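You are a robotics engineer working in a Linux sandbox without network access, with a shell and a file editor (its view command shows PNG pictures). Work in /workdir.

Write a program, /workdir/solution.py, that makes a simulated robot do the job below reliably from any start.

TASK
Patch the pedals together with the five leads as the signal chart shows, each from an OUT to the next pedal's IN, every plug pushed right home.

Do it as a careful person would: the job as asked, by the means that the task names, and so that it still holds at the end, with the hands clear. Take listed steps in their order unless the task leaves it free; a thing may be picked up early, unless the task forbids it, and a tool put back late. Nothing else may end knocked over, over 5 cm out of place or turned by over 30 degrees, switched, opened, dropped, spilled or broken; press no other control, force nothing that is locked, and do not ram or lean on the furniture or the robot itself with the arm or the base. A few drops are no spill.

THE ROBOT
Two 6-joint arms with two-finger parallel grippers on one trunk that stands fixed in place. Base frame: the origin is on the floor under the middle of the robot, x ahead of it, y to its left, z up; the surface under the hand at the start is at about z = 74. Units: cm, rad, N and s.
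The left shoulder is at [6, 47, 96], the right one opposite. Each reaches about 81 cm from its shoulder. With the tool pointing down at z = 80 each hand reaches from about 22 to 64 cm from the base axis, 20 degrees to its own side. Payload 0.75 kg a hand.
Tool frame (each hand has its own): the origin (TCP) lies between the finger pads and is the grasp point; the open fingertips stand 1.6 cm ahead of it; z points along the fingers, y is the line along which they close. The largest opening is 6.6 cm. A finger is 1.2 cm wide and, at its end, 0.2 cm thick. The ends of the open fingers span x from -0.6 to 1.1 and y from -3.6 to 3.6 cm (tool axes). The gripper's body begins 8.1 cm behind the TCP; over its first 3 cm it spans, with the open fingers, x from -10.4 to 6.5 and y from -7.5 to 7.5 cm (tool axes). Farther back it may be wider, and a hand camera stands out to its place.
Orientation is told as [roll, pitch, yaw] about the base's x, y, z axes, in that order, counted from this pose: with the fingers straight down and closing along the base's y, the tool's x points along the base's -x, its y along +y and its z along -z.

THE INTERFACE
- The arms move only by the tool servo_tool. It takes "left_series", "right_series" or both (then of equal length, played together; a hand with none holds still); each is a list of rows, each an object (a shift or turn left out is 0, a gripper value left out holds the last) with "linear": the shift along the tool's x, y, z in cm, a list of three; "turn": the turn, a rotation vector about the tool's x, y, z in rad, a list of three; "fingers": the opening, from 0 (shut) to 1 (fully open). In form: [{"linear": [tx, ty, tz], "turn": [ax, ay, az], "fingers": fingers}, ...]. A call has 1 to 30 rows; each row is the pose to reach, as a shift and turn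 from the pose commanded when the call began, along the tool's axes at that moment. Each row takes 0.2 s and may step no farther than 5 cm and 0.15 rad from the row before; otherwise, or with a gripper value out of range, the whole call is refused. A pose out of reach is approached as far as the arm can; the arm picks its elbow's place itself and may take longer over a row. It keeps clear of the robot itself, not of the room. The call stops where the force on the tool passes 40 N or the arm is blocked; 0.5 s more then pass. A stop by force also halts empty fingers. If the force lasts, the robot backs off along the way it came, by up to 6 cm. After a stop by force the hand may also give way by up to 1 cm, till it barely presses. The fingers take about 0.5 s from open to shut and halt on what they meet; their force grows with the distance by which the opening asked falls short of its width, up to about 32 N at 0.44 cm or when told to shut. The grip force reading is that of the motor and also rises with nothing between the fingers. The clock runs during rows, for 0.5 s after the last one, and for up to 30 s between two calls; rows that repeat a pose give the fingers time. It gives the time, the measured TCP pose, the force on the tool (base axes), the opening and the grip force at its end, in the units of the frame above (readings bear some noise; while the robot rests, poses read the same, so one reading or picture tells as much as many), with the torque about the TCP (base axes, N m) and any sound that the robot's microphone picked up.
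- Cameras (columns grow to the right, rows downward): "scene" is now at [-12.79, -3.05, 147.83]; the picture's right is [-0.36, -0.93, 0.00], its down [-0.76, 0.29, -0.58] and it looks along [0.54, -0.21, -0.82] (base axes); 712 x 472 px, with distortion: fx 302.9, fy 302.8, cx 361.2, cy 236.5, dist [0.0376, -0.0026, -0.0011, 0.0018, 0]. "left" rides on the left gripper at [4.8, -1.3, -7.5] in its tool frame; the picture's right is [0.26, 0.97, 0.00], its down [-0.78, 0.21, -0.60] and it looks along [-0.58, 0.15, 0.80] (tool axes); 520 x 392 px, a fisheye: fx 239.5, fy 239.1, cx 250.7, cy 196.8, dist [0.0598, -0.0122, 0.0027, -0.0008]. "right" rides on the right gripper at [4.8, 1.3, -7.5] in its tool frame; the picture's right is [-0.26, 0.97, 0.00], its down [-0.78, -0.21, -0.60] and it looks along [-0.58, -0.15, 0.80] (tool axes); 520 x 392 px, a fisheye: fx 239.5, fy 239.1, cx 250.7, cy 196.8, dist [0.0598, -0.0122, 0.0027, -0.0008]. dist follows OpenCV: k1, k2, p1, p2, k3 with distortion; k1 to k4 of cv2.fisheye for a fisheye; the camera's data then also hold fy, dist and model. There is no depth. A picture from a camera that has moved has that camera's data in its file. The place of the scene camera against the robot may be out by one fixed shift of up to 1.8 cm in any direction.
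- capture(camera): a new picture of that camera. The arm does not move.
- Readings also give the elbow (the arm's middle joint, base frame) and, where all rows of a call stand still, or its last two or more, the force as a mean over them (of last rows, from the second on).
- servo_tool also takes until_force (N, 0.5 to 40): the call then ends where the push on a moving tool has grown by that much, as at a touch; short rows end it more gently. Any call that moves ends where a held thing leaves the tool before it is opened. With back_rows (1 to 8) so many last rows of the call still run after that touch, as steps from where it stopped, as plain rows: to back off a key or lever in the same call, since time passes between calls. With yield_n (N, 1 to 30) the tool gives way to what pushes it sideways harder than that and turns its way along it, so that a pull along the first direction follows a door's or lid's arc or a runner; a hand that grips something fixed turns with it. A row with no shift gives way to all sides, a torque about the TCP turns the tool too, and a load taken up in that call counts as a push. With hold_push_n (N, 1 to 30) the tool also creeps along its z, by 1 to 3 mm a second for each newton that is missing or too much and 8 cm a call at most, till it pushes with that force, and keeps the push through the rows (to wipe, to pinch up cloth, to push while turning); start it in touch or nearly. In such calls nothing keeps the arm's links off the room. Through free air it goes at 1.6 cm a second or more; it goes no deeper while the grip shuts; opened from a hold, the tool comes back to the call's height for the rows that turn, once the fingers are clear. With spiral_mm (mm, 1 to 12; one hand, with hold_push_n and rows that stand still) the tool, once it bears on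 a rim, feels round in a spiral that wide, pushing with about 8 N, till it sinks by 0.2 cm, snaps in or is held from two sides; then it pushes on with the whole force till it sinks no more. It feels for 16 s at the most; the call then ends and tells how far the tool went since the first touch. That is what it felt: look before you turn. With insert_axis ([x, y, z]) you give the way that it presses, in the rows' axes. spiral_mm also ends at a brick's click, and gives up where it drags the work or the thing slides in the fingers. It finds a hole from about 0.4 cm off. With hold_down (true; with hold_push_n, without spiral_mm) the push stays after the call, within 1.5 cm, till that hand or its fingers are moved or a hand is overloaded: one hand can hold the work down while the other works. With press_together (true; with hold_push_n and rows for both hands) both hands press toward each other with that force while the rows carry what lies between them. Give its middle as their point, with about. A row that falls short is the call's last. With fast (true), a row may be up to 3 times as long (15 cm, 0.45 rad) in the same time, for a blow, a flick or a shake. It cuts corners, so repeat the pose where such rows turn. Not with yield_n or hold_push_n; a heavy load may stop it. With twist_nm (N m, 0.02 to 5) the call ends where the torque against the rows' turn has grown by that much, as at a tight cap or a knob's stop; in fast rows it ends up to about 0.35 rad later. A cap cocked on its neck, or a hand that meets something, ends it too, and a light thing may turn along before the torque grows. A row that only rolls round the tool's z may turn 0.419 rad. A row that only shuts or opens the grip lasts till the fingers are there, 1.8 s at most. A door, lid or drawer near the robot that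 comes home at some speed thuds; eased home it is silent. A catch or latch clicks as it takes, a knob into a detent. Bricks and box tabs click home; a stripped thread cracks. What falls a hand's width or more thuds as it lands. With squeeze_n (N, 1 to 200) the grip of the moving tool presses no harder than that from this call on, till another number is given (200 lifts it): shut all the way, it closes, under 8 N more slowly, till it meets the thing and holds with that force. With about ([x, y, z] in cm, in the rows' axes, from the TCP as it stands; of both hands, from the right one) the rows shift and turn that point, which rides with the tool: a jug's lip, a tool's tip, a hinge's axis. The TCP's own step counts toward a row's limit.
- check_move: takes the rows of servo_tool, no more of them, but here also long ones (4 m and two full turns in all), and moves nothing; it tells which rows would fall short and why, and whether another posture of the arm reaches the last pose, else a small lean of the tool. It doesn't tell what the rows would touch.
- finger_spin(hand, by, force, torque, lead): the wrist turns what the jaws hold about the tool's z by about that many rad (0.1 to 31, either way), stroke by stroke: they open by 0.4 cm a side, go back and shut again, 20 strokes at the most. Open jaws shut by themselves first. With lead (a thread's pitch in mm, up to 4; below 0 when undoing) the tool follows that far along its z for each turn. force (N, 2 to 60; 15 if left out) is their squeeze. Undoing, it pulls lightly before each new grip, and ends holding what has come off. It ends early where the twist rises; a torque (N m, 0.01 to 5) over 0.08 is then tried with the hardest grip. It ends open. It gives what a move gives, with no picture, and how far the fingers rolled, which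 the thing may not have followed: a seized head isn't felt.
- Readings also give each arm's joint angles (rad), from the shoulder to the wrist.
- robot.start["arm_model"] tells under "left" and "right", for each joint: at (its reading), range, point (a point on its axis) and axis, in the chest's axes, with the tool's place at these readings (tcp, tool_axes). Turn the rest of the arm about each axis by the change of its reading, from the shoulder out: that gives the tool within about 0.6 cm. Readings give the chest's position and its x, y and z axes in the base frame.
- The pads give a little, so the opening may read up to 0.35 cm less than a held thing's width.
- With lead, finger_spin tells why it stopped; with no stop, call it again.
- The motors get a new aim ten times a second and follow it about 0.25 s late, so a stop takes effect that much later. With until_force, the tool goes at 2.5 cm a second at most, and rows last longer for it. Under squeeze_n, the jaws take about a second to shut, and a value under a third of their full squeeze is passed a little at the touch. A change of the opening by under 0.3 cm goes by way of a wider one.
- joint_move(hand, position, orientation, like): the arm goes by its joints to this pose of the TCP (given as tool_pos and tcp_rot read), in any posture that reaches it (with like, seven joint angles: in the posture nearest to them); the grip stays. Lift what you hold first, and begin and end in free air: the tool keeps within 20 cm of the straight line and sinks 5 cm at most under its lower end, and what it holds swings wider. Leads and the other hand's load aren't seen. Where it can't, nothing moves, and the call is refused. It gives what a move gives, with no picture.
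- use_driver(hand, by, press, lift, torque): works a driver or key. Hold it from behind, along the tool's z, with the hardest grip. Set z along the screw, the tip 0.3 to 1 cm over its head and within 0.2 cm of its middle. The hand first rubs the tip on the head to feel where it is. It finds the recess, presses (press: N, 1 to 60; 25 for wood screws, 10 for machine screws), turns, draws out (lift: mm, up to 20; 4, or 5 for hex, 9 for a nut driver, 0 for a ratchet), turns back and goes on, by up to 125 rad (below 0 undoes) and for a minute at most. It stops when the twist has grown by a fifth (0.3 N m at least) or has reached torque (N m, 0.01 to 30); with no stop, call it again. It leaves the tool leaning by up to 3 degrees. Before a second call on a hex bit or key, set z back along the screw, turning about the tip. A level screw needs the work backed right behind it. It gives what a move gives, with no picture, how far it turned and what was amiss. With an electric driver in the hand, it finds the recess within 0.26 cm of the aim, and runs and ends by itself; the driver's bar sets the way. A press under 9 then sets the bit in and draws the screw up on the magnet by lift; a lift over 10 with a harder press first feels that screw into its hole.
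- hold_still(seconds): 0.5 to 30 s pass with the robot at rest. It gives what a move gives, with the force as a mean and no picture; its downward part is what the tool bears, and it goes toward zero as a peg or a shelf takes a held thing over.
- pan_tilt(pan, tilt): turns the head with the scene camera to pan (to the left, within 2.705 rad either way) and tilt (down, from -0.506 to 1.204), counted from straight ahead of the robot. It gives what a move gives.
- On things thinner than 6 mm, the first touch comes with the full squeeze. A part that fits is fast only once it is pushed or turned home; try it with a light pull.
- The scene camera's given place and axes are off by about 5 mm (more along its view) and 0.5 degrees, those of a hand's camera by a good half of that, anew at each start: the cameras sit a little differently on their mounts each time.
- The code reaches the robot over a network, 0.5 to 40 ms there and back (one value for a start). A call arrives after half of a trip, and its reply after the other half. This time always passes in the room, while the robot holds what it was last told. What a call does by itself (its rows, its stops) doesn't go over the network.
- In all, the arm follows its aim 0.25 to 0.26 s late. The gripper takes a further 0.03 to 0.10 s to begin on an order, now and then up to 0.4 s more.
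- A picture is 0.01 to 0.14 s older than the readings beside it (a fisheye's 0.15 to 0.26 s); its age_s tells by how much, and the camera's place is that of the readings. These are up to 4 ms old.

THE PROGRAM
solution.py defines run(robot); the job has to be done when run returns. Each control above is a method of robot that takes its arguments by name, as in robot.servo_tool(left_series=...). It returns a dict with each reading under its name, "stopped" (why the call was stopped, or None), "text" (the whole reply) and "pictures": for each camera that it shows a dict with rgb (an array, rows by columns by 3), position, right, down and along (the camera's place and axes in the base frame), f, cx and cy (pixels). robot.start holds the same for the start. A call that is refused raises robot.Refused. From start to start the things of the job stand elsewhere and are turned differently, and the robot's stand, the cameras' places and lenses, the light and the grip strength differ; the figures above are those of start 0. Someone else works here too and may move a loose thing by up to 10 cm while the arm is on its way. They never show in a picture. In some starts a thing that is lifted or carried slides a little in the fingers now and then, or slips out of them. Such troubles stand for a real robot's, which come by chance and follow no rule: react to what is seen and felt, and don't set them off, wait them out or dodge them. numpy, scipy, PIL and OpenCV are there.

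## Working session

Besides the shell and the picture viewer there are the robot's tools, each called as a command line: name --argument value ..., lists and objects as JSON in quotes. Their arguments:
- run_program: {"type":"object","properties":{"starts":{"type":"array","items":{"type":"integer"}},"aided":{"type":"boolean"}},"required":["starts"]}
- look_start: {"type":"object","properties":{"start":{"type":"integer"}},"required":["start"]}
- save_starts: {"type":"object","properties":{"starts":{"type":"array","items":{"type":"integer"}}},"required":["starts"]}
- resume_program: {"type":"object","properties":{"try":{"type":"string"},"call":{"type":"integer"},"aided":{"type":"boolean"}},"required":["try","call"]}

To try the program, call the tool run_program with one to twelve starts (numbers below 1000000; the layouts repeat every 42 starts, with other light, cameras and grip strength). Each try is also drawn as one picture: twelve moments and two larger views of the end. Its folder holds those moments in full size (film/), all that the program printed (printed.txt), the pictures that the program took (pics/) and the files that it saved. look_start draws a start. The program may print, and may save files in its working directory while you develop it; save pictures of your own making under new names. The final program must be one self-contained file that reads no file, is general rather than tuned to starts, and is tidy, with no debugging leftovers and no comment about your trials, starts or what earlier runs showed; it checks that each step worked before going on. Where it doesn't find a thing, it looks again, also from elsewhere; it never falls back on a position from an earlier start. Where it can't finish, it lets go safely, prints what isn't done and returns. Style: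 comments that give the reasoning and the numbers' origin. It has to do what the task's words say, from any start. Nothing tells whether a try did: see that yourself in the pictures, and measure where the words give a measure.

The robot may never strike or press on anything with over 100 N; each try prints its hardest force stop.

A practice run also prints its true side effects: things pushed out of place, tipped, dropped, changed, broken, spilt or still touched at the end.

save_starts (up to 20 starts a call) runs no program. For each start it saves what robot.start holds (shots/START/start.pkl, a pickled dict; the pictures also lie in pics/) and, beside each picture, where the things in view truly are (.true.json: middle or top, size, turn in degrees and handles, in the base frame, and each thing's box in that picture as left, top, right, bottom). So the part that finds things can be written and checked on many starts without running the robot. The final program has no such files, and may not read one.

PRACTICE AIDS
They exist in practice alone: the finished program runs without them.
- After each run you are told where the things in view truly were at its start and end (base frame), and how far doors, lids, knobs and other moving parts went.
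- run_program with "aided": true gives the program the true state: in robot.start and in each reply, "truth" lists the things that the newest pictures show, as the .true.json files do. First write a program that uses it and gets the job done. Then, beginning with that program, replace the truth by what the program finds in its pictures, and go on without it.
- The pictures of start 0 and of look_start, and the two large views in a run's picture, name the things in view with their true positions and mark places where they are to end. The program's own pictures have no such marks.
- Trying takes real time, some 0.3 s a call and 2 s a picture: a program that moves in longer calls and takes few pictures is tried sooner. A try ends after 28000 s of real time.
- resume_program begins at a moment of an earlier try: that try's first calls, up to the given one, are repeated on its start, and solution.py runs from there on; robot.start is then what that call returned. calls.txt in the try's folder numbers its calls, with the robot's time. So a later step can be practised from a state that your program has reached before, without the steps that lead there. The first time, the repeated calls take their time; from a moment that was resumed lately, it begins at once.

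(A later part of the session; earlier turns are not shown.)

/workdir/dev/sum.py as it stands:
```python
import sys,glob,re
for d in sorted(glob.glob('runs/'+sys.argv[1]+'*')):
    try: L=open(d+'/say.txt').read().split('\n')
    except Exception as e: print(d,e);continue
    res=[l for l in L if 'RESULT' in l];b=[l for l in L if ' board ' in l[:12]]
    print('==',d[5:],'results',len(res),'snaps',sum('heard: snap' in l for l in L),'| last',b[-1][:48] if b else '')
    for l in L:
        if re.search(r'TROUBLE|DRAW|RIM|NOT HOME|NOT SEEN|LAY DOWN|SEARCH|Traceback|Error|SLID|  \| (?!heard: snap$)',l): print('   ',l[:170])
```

run_program --starts '[265,276,278,279,280,281,282,284,286,287,290,293]'

```text
start 265: the program ran to its end; ended at 888 s after 547 calls; force stops 7, the hardest at 40 N; side effects: none; picture: runs/025_start265/film.png
truly, at the start (base frame, cm): red patch lead middle [24.4, 17.5, 74.3]; red plug middle [32.9, 26.1, 74.6], turned -57.0 degrees; red plug middle [35.7, 21.8, 74.6], turned -57.0 degrees; yellow patch lead middle [19.1, 5.1, 74.5]; yellow plug middle [29.7, 11.1, 74.6], turned -73.0 degrees; yellow plug middle [31.0, 6.0, 74.6], turned -73.0 degrees; blue patch lead middle [22.3, -1.2, 74.5]; blue plug middle [34.1, -1.4, 74.6], turned -104.0 degrees; blue plug middle [33.5, -6.6, 74.6], turned -105.0 degrees; white patch lead middle [22.3, -18.0, 74.3]; white plug middle [34.0, -15.4, 74.6], turned -88.0 degrees; white plug middle [34.2, -20.6, 74.6], turned -88.0 degrees; green patch lead middle [13.2, -22.8, 74.2]; green plug middle [25.2, -22.0, 74.6], turned -98.0 degrees; green plug middle [24.5, -27.2, 74.6], turned -98.0 degrees; pedalboard middle [50.3, 0.9, 78.5], turned -91.0 degrees
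truly, at the end (base frame, cm): red patch lead middle [33.2, 14.7, 77.2]; red plug middle [44.3, 22.1, 78.6], turned -90.0 degrees; red plug middle [44.3, 7.4, 78.6], turned -90.0 degrees; yellow patch lead middle [33.2, 10.2, 76.7]; yellow plug middle [44.3, 16.5, 78.6], turned -90.0 degrees; yellow plug middle [44.3, 3.8, 78.6], turned -90.0 degrees; blue patch lead middle [33.4, 5.7, 76.5]; blue plug middle [44.3, 12.9, 78.6], turned -90.0 degrees; blue plug middle [44.4, -1.8, 78.6], turned -90.0 degrees; white patch lead middle [33.4, -12.7, 76.8]; white plug middle [44.4, -5.5, 78.6], turned -89.0 degrees; white plug middle [44.4, -20.2, 78.6], turned -90.0 degrees; green patch lead middle [33.2, -17.4, 77.0]; green plug middle [44.4, -11.1, 78.6], turned -90.0 degrees; green plug middle [44.4, -23.9, 78.6], turned -90.0 degrees; scrap tray middle [31.5, 80.3, 75.5], turned -90.0 degrees
All five leads are patched, and every plug was seen right home.
0 troubles

start 276: the program ran to its end; ended at 769 s after 488 calls; force stops 0; side effects: none; picture: runs/025_start276/film.png
truly, at the start (base frame, cm): red patch lead middle [22.0, 32.2, 74.3]; red plug middle [33.4, 28.2, 74.6], turned -122.0 degrees; red plug middle [30.7, 23.7, 74.6], turned -122.0 degrees; yellow patch lead middle [19.8, 6.6, 74.3]; yellow plug middle [30.9, 11.2, 74.6], turned -80.0 degrees; yellow plug middle [31.8, 6.1, 74.6], turned -80.0 degrees; blue patch lead middle [22.6, -3.4, 74.3]; blue plug middle [34.2, 0.1, 74.6], turned -86.0 degrees; blue plug middle [34.6, -5.1, 74.6], turned -86.0 degrees; white patch lead middle [22.9, -18.0, 74.3]; white plug middle [34.7, -15.5, 74.6], turned -90.0 degrees; white plug middle [34.7, -20.7, 74.6], turned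 -90.0 degrees; green patch lead middle [25.7, -31.1, 74.3]; green plug middle [37.1, -27.2, 74.6], turned -83.0 degrees; green plug middle [37.7, -32.4, 74.6], turned -83.0 degrees; pedalboard middle [50.7, -1.5, 78.5], turned -88.0 degrees
truly, at the end (base frame, cm): red patch lead middle [32.7, 11.5, 77.1]; red plug middle [43.5, 19.5, 78.6], turned -88.0 degrees; red plug middle [44.0, 4.7, 78.6], turned -88.0 degrees; yellow patch lead middle [32.6, 7.1, 77.1]; yellow plug middle [43.7, 13.9, 78.6], turned -88.0 degrees; yellow plug middle [44.2, 1.1, 78.6], turned -88.0 degrees; blue patch lead middle [32.9, 2.6, 77.5]; blue plug middle [43.8, 10.3, 78.6], turned -88.0 degrees; blue plug middle [44.4, -4.5, 78.6], turned -88.0 degrees; white patch lead middle [33.8, -15.9, 77.1]; white plug middle [44.5, -8.1, 78.6], turned -87.0 degrees; white plug middle [45.1, -22.9, 78.6], turned -88.0 degrees; green patch lead middle [33.7, -20.5, 77.1]; green plug middle [44.7, -13.7, 78.6], turned -88.0 degrees; green plug middle [45.2, -26.5, 78.6], turned -88.0 degrees; scrap tray middle [31.5, 80.3, 75.5], turned -90.0 degrees
All five leads are patched, and every plug was seen right home.
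0 troubles

start 278: the program ran to its end; ended at 793 s after 514 calls; force stops 0; side effects: none; picture: runs/025_start278/film.png
truly, at the start (base frame, cm): red patch lead middle [18.2, 25.4, 74.3]; red plug middle [29.7, 29.2, 74.6], turned -84.0 degrees; red plug middle [30.2, 24.0, 74.6], turned -84.0 degrees; yellow patch lead middle [22.0, 9.3, 74.3]; yellow plug middle [32.2, 15.7, 74.6], turned -70.0 degrees; yellow plug middle [34.0, 10.8, 74.6], turned -70.0 degrees; blue patch lead middle [23.0, -2.7, 74.3]; blue plug middle [35.0, -1.6, 74.6], turned -97.0 degrees; blue plug middle [34.4, -6.8, 74.6], turned -97.0 degrees; white patch lead middle [23.9, -17.2, 74.3]; white plug middle [35.9, -16.3, 74.6], turned -98.0 degrees; white plug middle [35.2, -21.5, 74.6], turned -98.0 degrees; green patch lead middle [25.6, -32.8, 74.3]; green plug middle [37.4, -30.8, 74.6], turned -92.0 degrees; green plug middle [37.2, -36.0, 74.6], turned -92.0 degrees; pedalboard middle [50.0, 0.4, 78.5], turned -92.0 degrees
truly, at the end (base frame, cm): red patch lead middle [32.8, 14.7, 77.4]; red plug middle [44.2, 21.8, 78.6], turned -92.0 degrees; red plug middle [43.7, 7.0, 78.6], turned -92.0 degrees; yellow patch lead middle [32.6, 10.1, 76.8]; yellow plug middle [44.0, 16.2, 78.6], turned -92.0 degrees; yellow plug middle [43.6, 3.4, 78.6], turned -92.0 degrees; blue patch lead middle [32.5, 5.7, 77.1]; blue plug middle [43.9, 12.6, 78.6], turned -92.0 degrees; blue plug middle [43.4, -2.2, 78.6], turned -92.0 degrees; white patch lead middle [31.9, -12.8, 77.1]; white plug middle [43.2, -5.8, 78.6], turned -92.0 degrees; white plug middle [42.8, -20.6, 78.6], turned -92.0 degrees; green patch lead middle [31.6, -17.4, 77.2]; green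 plug middle [43.1, -11.4, 78.6], turned -92.0 degrees; green plug middle [42.7, -24.2, 78.6], turned -92.0 degrees; scrap tray middle [31.5, 80.3, 75.5], turned -90.0 degrees
All five leads are patched, and every plug was seen right home.
0 troubles

start 279: the program ran to its end; ended at 742 s after 477 calls; force stops 2, the hardest at 40 N; side effects: none; picture: runs/025_start279/film.png
truly, at the start (base frame, cm): red patch lead middle [35.3, 44.4, 74.3]; red plug middle [47.3, 45.9, 74.6], turned -96.0 degrees; red plug middle [46.8, 40.7, 74.6], turned -96.0 degrees; yellow patch lead middle [29.7, 21.5, 74.3]; yellow plug middle [41.2, 25.0, 74.6], turned -86.0 degrees; yellow plug middle [41.6, 19.8, 74.6], turned -86.0 degrees; blue patch lead middle [30.1, 11.4, 74.3]; blue plug middle [42.3, 11.5, 74.6], turned -102.0 degrees; blue plug middle [41.2, 6.4, 74.6], turned -102.0 degrees; white patch lead middle [24.5, 0.3, 74.3]; white plug middle [36.5, 0.5, 74.6], turned -101.0 degrees; white plug middle [35.5, -4.6, 74.6], turned -101.0 degrees; green patch lead middle [28.7, -23.2, 74.3]; green plug middle [38.5, -16.2, 74.6], turned -67.0 degrees; green plug middle [40.6, -21.0, 74.6], turned -67.0 degrees; pedalboard middle [55.3, 7.0, 78.5], turned -87.0 degrees
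truly, at the end (base frame, cm): red patch lead middle [37.0, 19.8, 77.2]; red plug middle [47.8, 27.8, 78.6], turned -87.0 degrees; red plug middle [48.5, 13.0, 78.6], turned -87.0 degrees; yellow patch lead middle [37.1, 15.3, 77.0]; yellow plug middle [48.0, 22.2, 78.6], turned -87.0 degrees; yellow plug middle [48.7, 9.4, 78.6], turned -87.0 degrees; blue patch lead middle [37.7, 10.4, 76.6]; blue plug middle [48.2, 18.6, 78.6], turned -87.0 degrees; blue plug middle [49.0, 3.8, 78.6], turned -88.0 degrees; white patch lead middle [38.4, -7.7, 77.3]; white plug middle [49.1, 0.2, 78.6], turned -87.0 degrees; white plug middle [49.9, -14.5, 78.6], turned -88.0 degrees; green patch lead middle [38.5, -12.3, 77.0]; green plug middle [49.4, -5.4, 78.6], turned -87.0 degrees; green plug middle [50.1, -18.1, 78.6], turned -87.0 degrees; valve holder middle [41.5, -75.4, 75.3], turned -90.0 degrees
All five leads are patched, and every plug was seen right home.
0 troubles

start 280: the program ran to its end; ended at 898 s after 558 calls; force stops 5, the hardest at 40 N; side effects: none; picture: runs/025_start280/film.png
truly, at the start (base frame, cm): red patch lead middle [34.0, 30.0, 74.3]; red plug middle [45.6, 26.5, 74.6], turned -120.0 degrees; red plug middle [43.0, 21.9, 74.6], turned -120.0 degrees; yellow patch lead middle [32.2, 10.6, 74.3]; yellow plug middle [43.8, 13.8, 74.6], turned -87.0 degrees; yellow plug middle [44.1, 8.6, 74.6], turned -87.0 degrees; blue patch lead middle [32.4, -0.3, 74.3]; blue plug middle [44.5, 0.5, 74.6], turned -99.0 degrees; blue plug middle [43.7, -4.6, 74.6], turned -99.0 degrees; white patch lead middle [30.8, -16.3, 74.3]; white plug middle [40.9, -10.0, 74.6], turned -70.0 degrees; white plug middle [42.9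, -14.8, 74.6], turned -71.0 degrees; green patch lead middle [28.2, -21.9, 74.5]; green plug middle [40.0, -24.2, 74.6], turned -113.0 degrees; green plug middle [37.9, -29.0, 74.6], turned -114.0 degrees; pedalboard middle [59.1, -0.8, 78.5], turned -90.0 degrees
truly, at the end (base frame, cm): red patch lead middle [41.7, 12.9, 77.2]; red plug middle [52.8, 20.4, 78.6], turned -89.0 degrees; red plug middle [52.8, 5.6, 78.6], turned -90.0 degrees; yellow patch lead middle [42.7, 7.4, 77.2]; yellow plug middle [52.8, 2.0, 78.6], turned -91.0 degrees; yellow plug middle [52.7, 14.8, 78.6], turned -89.0 degrees; blue patch lead middle [42.2, 5.6, 76.7]; blue plug middle [52.8, 11.2, 78.6], turned -90.0 degrees; blue plug middle [52.8, -3.5, 78.6], turned -91.0 degrees; white patch lead middle [41.7, -14.7, 76.9]; white plug middle [52.7, -7.2, 78.6], turned -90.0 degrees; white plug middle [52.7, -22.0, 78.6], turned -90.0 degrees; green patch lead middle [41.6, -19.1, 76.6]; green plug middle [52.7, -12.8, 78.6], turned -90.0 degrees; green plug middle [52.7, -25.6, 78.6], turned -90.0 degrees
All five leads are patched, and every plug was seen right home.
2 troubles

start 281: the program ran to its end; ended at 754 s after 482 calls; force stops 3, the hardest at 40 N; side effects: none; picture: runs/025_start281/film.png
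truly, at the start (base frame, cm): red patch lead middle [33.3, 27.4, 74.3]; red plug middle [41.3, 36.5, 74.6], turned -54.0 degrees; red plug middle [44.4, 32.3, 74.6], turned -54.0 degrees; yellow patch lead middle [35.5, 18.1, 74.3]; yellow plug middle [45.7, 24.6, 74.6], turned -70.0 degrees; yellow plug middle [47.5, 19.8, 74.6], turned -70.0 degrees; blue patch lead middle [31.0, 3.1, 74.3]; blue plug middle [43.0, 4.8, 74.6], turned -94.0 degrees; blue plug middle [42.6, -0.4, 74.6], turned -94.0 degrees; white patch lead middle [32.6, -7.8, 74.3]; white plug middle [44.6, -7.5, 74.6], turned -100.0 degrees; white plug middle [43.7, -12.6, 74.6], turned -100.0 degrees; green patch lead middle [33.8, -19.2, 74.3]; green plug middle [45.8, -19.1, 74.6], turned -102.0 degrees; green plug middle [44.7, -24.2, 74.6], turned -102.0 degrees; pedalboard middle [60.1, 4.5, 78.5], turned -93.0 degrees
truly, at the end (base frame, cm): red patch lead middle [43.1, 19.0, 77.1]; red plug middle [54.6, 26.0, 78.6], turned -92.0 degrees; red plug middle [53.9, 11.2, 78.6], turned -93.0 degrees; yellow patch lead middle [42.8, 14.6, 77.1]; yellow plug middle [54.3, 20.4, 78.6], turned -93.0 degrees; yellow plug middle [53.7, 7.7, 78.6], turned -93.0 degrees; blue patch lead middle [42.8, 9.9, 76.9]; blue plug middle [54.2, 16.8, 78.6], turned -92.0 degrees; blue plug middle [53.5, 2.1, 78.6], turned -93.0 degrees; white patch lead middle [41.9, -8.5, 77.1]; white plug middle [53.3, -1.6, 78.6], turned -92.0 degrees; white plug middle [52.6, -16.3, 78.6], turned -93.0 degrees; green patch lead middle [41.5, -12.9, 77.1]; green plug middle [53.1, -7.2, 78.6], turned -92.0 degrees; green plug middle [52.5, -19.9, 78.6], turned -93.0 degrees
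All five leads are patched, and every plug was seen right home.
0 troubles

start 282: the program ran to its end; ended at 814 s after 511 calls; force stops 0; side effects: none; picture: runs/025_start282/film.png
truly, at the start (base frame, cm): red patch lead middle [20.5, 31.3, 74.3]; red plug middle [32.6, 31.6, 74.6], turned -101.0 degrees; red plug middle [31.6, 26.5, 74.6], turned -101.0 degrees; yellow patch lead middle [19.9, 8.9, 74.5]; yellow plug middle [31.0, 13.6, 74.6], turned -78.0 degrees; yellow plug middle [31.7, 9.9, 74.6], turned -73.0 degrees; blue patch lead middle [22.1, 3.0, 74.3]; blue plug middle [34.2, 3.8, 74.6], turned -95.0 degrees; blue plug middle [33.4, -1.0, 74.6], turned -100.0 degrees; white patch lead middle [23.1, -11.8, 74.3]; white plug middle [33.9, -6.4, 74.6], turned -76.0 degrees; white plug middle [35.2, -11.5, 74.6], turned -76.0 degrees; green patch lead middle [20.0, -29.6, 74.3]; green plug middle [31.7, -26.6, 74.6], turned -87.0 degrees; green plug middle [31.9, -31.8, 74.6], turned -87.0 degrees; pedalboard middle [49.7, -2.0, 78.5], turned -87.0 degrees
truly, at the end (base frame, cm): red patch lead middle [31.4, 10.8, 77.3]; red plug middle [42.2, 18.8, 78.6], turned -86.0 degrees; red plug middle [42.9, 4.0, 78.6], turned -87.0 degrees; yellow patch lead middle [31.6, 6.2, 76.7]; yellow plug middle [42.4, 13.2, 78.6], turned -87.0 degrees; yellow plug middle [43.1, 0.5, 78.6], turned -87.0 degrees; blue patch lead middle [32.1, 1.8, 76.5]; blue plug middle [42.6, 9.6, 78.6], turned -87.0 degrees; blue plug middle [43.4, -5.1, 78.6], turned -87.0 degrees; white patch lead middle [32.9, -16.8, 77.2]; white plug middle [43.6, -8.8, 78.6], turned -87.0 degrees; white plug middle [44.4, -23.5, 78.6], turned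 -87.0 degrees; green patch lead middle [32.9, -21.3, 77.0]; green plug middle [43.8, -14.4, 78.6], turned -87.0 degrees; green plug middle [44.5, -27.1, 78.6], turned -87.0 degrees; scrap tray middle [31.5, 80.3, 75.5], turned -90.0 degrees
All five leads are patched, and every plug was seen right home.
0 troubles

start 284: the program ran to its end; ended at 800 s after 502 calls; force stops 0; side effects: none; picture: runs/025_start284/film.png
truly, at the start (base frame, cm): red patch lead middle [30.8, 28.1, 74.3]; red plug middle [42.1, 32.3, 74.6], turned -82.0 degrees; red plug middle [42.9, 27.2, 74.6], turned -84.0 degrees; yellow patch lead middle [25.8, 22.7, 74.5]; yellow plug middle [37.5, 19.5, 74.6], turned -116.0 degrees; yellow plug middle [35.3, 15.4, 74.6], turned -117.0 degrees; blue patch lead middle [28.1, 2.6, 74.3]; blue plug middle [39.9, 5.2, 74.6], turned -90.0 degrees; blue plug middle [39.9, 0.0, 74.6], turned -90.0 degrees; white patch lead middle [26.7, -7.7, 74.3]; white plug middle [38.7, -9.0, 74.6], turned -109.0 degrees; white plug middle [37.0, -14.0, 74.6], turned -109.0 degrees; green patch lead middle [27.4, -20.9, 74.3]; green plug middle [39.1, -18.0, 74.6], turned -88.0 degrees; green plug middle [39.2, -23.2, 74.6], turned -88.0 degrees; pedalboard middle [55.2, 4.7, 78.5], turned -92.0 degrees
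truly, at the end (base frame, cm): red patch lead middle [38.0, 18.9, 77.2]; red plug middle [49.3, 26.1, 78.6], turned -91.0 degrees; red plug middle [48.9, 11.3, 78.6], turned -92.0 degrees; yellow patch lead middle [38.0, 14.2, 76.5]; yellow plug middle [49.2, 20.5, 78.6], turned -92.0 degrees; yellow plug middle [48.8, 7.7, 78.6], turned -92.0 degrees; blue patch lead middle [37.8, 9.9, 76.9]; blue plug middle [49.1, 16.9, 78.6], turned -91.0 degrees; blue plug middle [48.7, 2.1, 78.6], turned -92.0 degrees; white patch lead middle [37.3, -8.5, 77.2]; white plug middle [48.6, -1.5, 78.6], turned -91.0 degrees; white plug middle [48.2, -16.3, 78.6], turned -92.0 degrees; green patch lead middle [37.0, -13.1, 77.1]; green plug middle [48.4, -7.1, 78.6], turned -91.0 degrees; green plug middle [48.1, -19.9, 78.6], turned -91.0 degrees; valve holder middle [41.5, -80.4, 75.3], turned -90.0 degrees
All five leads are patched, and every plug was seen right home.
0 troubles

start 286: the program ran to its end; ended at 770 s after 486 calls; force stops 2, the hardest at 40 N; side effects: none; picture: runs/025_start286/film.png
truly, at the start (base frame, cm): red patch lead middle [27.7, 31.2, 74.3]; red plug middle [39.8, 30.3, 74.6], turned -107.0 degrees; red plug middle [38.3, 25.3, 74.6], turned -107.0 degrees; yellow patch lead middle [23.3, 13.9, 74.3]; yellow plug middle [35.1, 16.2, 74.6], turned -91.0 degrees; yellow plug middle [35.0, 11.0, 74.6], turned -91.0 degrees; blue patch lead middle [31.4, 4.3, 74.3]; blue plug middle [43.5, 5.5, 74.6], turned -97.0 degrees; blue plug middle [42.8, 0.4, 74.6], turned -97.0 degrees; white patch lead middle [28.4, -9.6, 74.3]; white plug middle [39.1, -4.0, 74.6], turned -75.0 degrees; white plug middle [40.4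, -9.1, 74.6], turned -75.0 degrees; green patch lead middle [31.7, -26.9, 74.3]; green plug middle [42.1, -21.0, 74.6], turned -73.0 degrees; green plug middle [43.7, -26.0, 74.6], turned -73.0 degrees; pedalboard middle [56.5, 6.4, 78.5], turned -91.0 degrees
truly, at the end (base frame, cm): red patch lead middle [39.2, 20.3, 77.2]; red plug middle [50.5, 27.7, 78.6], turned -91.0 degrees; red plug middle [50.2, 12.9, 78.6], turned -92.0 degrees; yellow patch lead middle [39.0, 16.0, 76.9]; yellow plug middle [50.4, 22.1, 78.6], turned -91.0 degrees; yellow plug middle [50.1, 9.3, 78.6], turned -92.0 degrees; blue patch lead middle [39.0, 11.4, 77.2]; blue plug middle [50.3, 18.5, 78.6], turned -91.0 degrees; blue plug middle [50.0, 3.7, 78.6], turned -92.0 degrees; white patch lead middle [38.8, -6.9, 77.1]; white plug middle [49.9, 0.1, 78.6], turned -91.0 degrees; white plug middle [49.7, -14.7, 78.6], turned -91.0 degrees; green patch lead middle [38.4, -11.6, 77.1]; green plug middle [49.8, -5.5, 78.6], turned -91.0 degrees; green plug middle [49.6, -18.3, 78.6], turned -92.0 degrees; valve holder middle [41.5, -80.4, 75.3], turned -90.0 degrees
All five leads are patched, and every plug was seen right home.
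0 troubles

start 287: the program ran to its end; ended at 771 s after 502 calls; force stops 8, the hardest at 40 N; side effects: none; picture: runs/025_start287/film.png
truly, at the start (base frame, cm): red patch lead middle [27.6, 30.0, 74.3]; red plug middle [39.7, 30.5, 74.6], turned -100.0 degrees; red plug middle [38.8, 25.4, 74.6], turned -100.0 degrees; yellow patch lead middle [34.1, 11.6, 74.3]; yellow plug middle [44.7, 17.5, 74.6], turned -73.0 degrees; yellow plug middle [46.1, 12.5, 74.6], turned -73.0 degrees; blue patch lead middle [32.9, -1.3, 74.3]; blue plug middle [42.9, 5.6, 74.6], turned -68.0 degrees; blue plug middle [44.9, 0.7, 74.6], turned -68.0 degrees; white patch lead middle [35.2, -9.9, 74.3]; white plug middle [47.1, -8.0, 74.6], turned -93.0 degrees; white plug middle [46.9, -13.2, 74.6], turned -93.0 degrees; green patch lead middle [35.9, -30.0, 74.3]; green plug middle [45.0, -22.2, 74.6], turned -61.0 degrees; green plug middle [47.5, -26.7, 74.6], turned -61.0 degrees; pedalboard middle [59.5, 3.6, 78.5], turned -89.0 degrees
truly, at the end (base frame, cm): red patch lead middle [41.7, 17.0, 77.3]; red plug middle [52.7, 24.7, 78.6], turned -88.0 degrees; red plug middle [52.9, 9.9, 78.6], turned -89.0 degrees; yellow patch lead middle [41.6, 12.7, 77.1]; yellow plug middle [52.8, 19.1, 78.6], turned -89.0 degrees; yellow plug middle [53.0, 6.3, 78.6], turned -89.0 degrees; blue patch lead middle [41.9, 8.1, 76.9]; blue plug middle [52.9, 15.5, 78.6], turned -89.0 degrees; blue plug middle [53.1, 0.7, 78.6], turned -90.0 degrees; white patch lead middle [42.2, -10.5, 77.1]; white plug middle [53.1, -2.9, 78.6], turned -89.0 degrees; white plug middle [53.4, -17.7, 78.6], turned -90.0 degrees; green patch lead middle [42.1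, -15.0, 77.1]; green plug middle [53.2, -8.5, 78.6], turned -89.0 degrees; green plug middle [53.4, -21.3, 78.6], turned -89.0 degrees; valve holder middle [46.5, -80.4, 75.3], turned -90.0 degrees
All five leads are patched, and every plug was seen right home.
0 troubles

start 290: the program ran to its end; ended at 770 s after 490 calls; force stops 3, the hardest at 40 N; side effects: none; picture: runs/025_start290/film.png
truly, at the start (base frame, cm): red patch lead middle [28.5, 26.8, 74.3]; red plug middle [40.4, 29.0, 74.6], turned -92.0 degrees; red plug middle [40.2, 23.8, 74.6], turned -92.0 degrees; yellow patch lead middle [22.9, 10.2, 74.3]; yellow plug middle [33.4, 16.2, 74.6], turned -73.0 degrees; yellow plug middle [34.9, 11.2, 74.6], turned -73.0 degrees; blue patch lead middle [28.6, -3.5, 74.3]; blue plug middle [39.2, 2.4, 74.6], turned -74.0 degrees; blue plug middle [40.7, -2.6, 74.6], turned -74.0 degrees; white patch lead middle [31.6, -11.7, 74.3]; white plug middle [43.3, -8.6, 74.6], turned -87.0 degrees; white plug middle [43.5, -13.8, 74.6], turned -87.0 degrees; green patch lead middle [26.3, -21.3, 74.3]; green plug middle [38.1, -19.3, 74.6], turned -93.0 degrees; green plug middle [37.9, -24.5, 74.6], turned -93.0 degrees; pedalboard middle [56.4, 3.9, 78.5], turned -91.0 degrees
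truly, at the end (base frame, cm): red patch lead middle [39.0, 17.9, 77.5]; red plug middle [50.3, 25.2, 78.6], turned -91.0 degrees; red plug middle [50.1, 10.4, 78.6], turned -91.0 degrees; yellow patch lead middle [38.9, 13.3, 76.9]; yellow plug middle [50.2, 19.6, 78.6], turned -91.0 degrees; yellow plug middle [50.0, 6.8, 78.6], turned -91.0 degrees; blue patch lead middle [38.8, 8.8, 77.3]; blue plug middle [50.1, 16.0, 78.6], turned -91.0 degrees; blue plug middle [49.9, 1.2, 78.6], turned -91.0 degrees; white patch lead middle [38.7, -9.7, 77.1]; white plug middle [49.9, -2.4, 78.6], turned -91.0 degrees; white plug middle [49.6, -17.2, 78.6], turned -91.0 degrees; green patch lead middle [38.4, -14.1, 77.1]; green plug middle [49.7, -8.0, 78.6], turned -91.0 degrees; green plug middle [49.6, -20.8, 78.6], turned -92.0 degrees; valve holder middle [41.5, -80.4, 75.3], turned -90.0 degrees
All five leads are patched, and every plug was seen right home.
0 troubles

start 293: the program ran to its end; ended at 771 s after 487 calls; force stops 1, the hardest at 40 N; side effects: none; picture: runs/025_start293/film.png
truly, at the start (base frame, cm): red patch lead middle [30.8, 47.6, 74.3]; red plug middle [42.7, 49.5, 74.6], turned -94.0 degrees; red plug middle [42.4, 44.3, 74.6], turned -93.0 degrees; yellow patch lead middle [32.7, 32.2, 74.3]; yellow plug middle [44.2, 35.9, 74.6], turned -85.0 degrees; yellow plug middle [44.7, 30.7, 74.6], turned -85.0 degrees; blue patch lead middle [32.4, 15.4, 74.3]; blue plug middle [44.2, 18.4, 74.6], turned -88.0 degrees; blue plug middle [44.4, 13.2, 74.6], turned -88.0 degrees; white patch lead middle [29.8, 7.4, 74.3]; white plug middle [41.2, 3.5, 74.6], turned -121.0 degrees; white plug middle [38.5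, -1.0, 74.6], turned -121.0 degrees; green patch lead middle [29.7, -7.7, 74.3]; green plug middle [41.7, -6.3, 74.6], turned -96.0 degrees; green plug middle [41.2, -11.5, 74.6], turned -96.0 degrees; pedalboard middle [57.1, 12.8, 78.5], turned -89.0 degrees
truly, at the end (base frame, cm): red patch lead middle [39.3, 26.2, 77.2]; red plug middle [50.3, 33.9, 78.6], turned -89.0 degrees; red plug middle [50.5, 19.1, 78.6], turned -89.0 degrees; yellow patch lead middle [39.3, 21.7, 77.0]; yellow plug middle [50.4, 28.3, 78.6], turned -89.0 degrees; yellow plug middle [50.6, 15.5, 78.6], turned -89.0 degrees; blue patch lead middle [39.4, 17.0, 77.0]; blue plug middle [50.4, 24.7, 78.6], turned -89.0 degrees; blue plug middle [50.6, 9.9, 78.6], turned -89.0 degrees; white patch lead middle [39.8, -1.8, 77.2]; white plug middle [50.8, 6.3, 78.6], turned -89.0 degrees; white plug middle [51.0, -8.5, 78.6], turned -89.0 degrees; green patch lead middle [39.7, -5.8, 77.2]; green plug middle [50.9, 0.7, 78.6], turned -89.0 degrees; green plug middle [51.1, -12.1, 78.6], turned -89.0 degrees; valve holder middle [41.5, -70.4, 75.3], turned -90.0 degrees
All five leads are patched, and every plug was seen right home.
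0 troubles
```

```bash
cd /workdir && ls && wc -l src/*.py && python3 dev/sum.py 025 | grep -v "SEARCH\|stopped in" | cut -c1-130 | head -80
```

```text
dev
pics
runs
shots
solution.py
src
start0
tmp
   79 src/a_head.py
  548 src/b_vision.py
  258 src/c_arm.py
  130 src/d_plan.py
  674 src/e_job.py
 1689 total
== 025_start265 results 10 snaps 10 | last 525 board 0.94 [ 0.5  -0.04  0.    0.01] None
    106   in hand 0.00 nod -0.05 score 0.73 SLID
    290   in hand -0.05 nod 0.05 score 0.65 SLID
    424   in hand 0.00 nod -0.06 score 0.76 SLID
    452 NOT HOME 8 2.8750000000000004
    496 RIM
== 025_start276 results 10 snaps 10 | last 466 board 0.94 [ 0.03  0.01  0.   -0.  ] None
== 025_start278 results 10 snaps 10 | last 492 board 0.94 [ 0.01  0.02  0.   -0.  ] None
    327 RIM
    338 RIM
== 025_start279 results 10 snaps 10 | last 455 board 0.94 [ 0.04  0.02  0.   -0.  ] None
== 025_start280 results 10 snaps 10 | last 536 board 0.94 [ 0.13  0.06  0.   -0.01] None
    87 TROUBLE something kept the fingers from the table
    340   in hand -0.20 nod 0.01 score 0.66 SLID
    354 RIM
    399   in hand -0.00 nod -0.36 score 0.54 SLID
    399 LAY DOWN yellow [45.22 15.14 74.65  0.81]
    402 TROUBLE the yellow plug has slid in the fingers
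    420   in hand -0.15 nod -0.12 score 0.57 SLID
== 025_start281 results 10 snaps 10 | last 460 board 0.95 [ 0.03 -0.    0.    0.  ] None
    433   in hand 0.08 nod 0.06 score 0.64 SLID
== 025_start282 results 10 snaps 10 | last 489 board 0.94 [ 0.02  0.02  0.   -0.  ] None
== 025_start284 results 10 snaps 10 | last 480 board 0.94 [0.03 0.   0.   0.  ] None
== 025_start286 results 10 snaps 10 | last 464 board 0.94 [ 0.02  0.02  0.   -0.  ] None
== 025_start287 results 10 snaps 10 | last 480 board 0.94 [ 0.03 -0.02  0.    0.  ] None
    137   in hand -0.18 nod 0.25 score 0.54 SLID
    139   in hand -0.20 nod 0.04 score 0.62 SLID
    149 RIM
== 025_start290 results 10 snaps 10 | last 468 board 0.95 [ 0.03 -0.01  0.    0.  ] None
== 025_start293 results 10 snaps 10 | last 465 board 0.94 [ 0.02 -0.    0.   -0.  ] None
```

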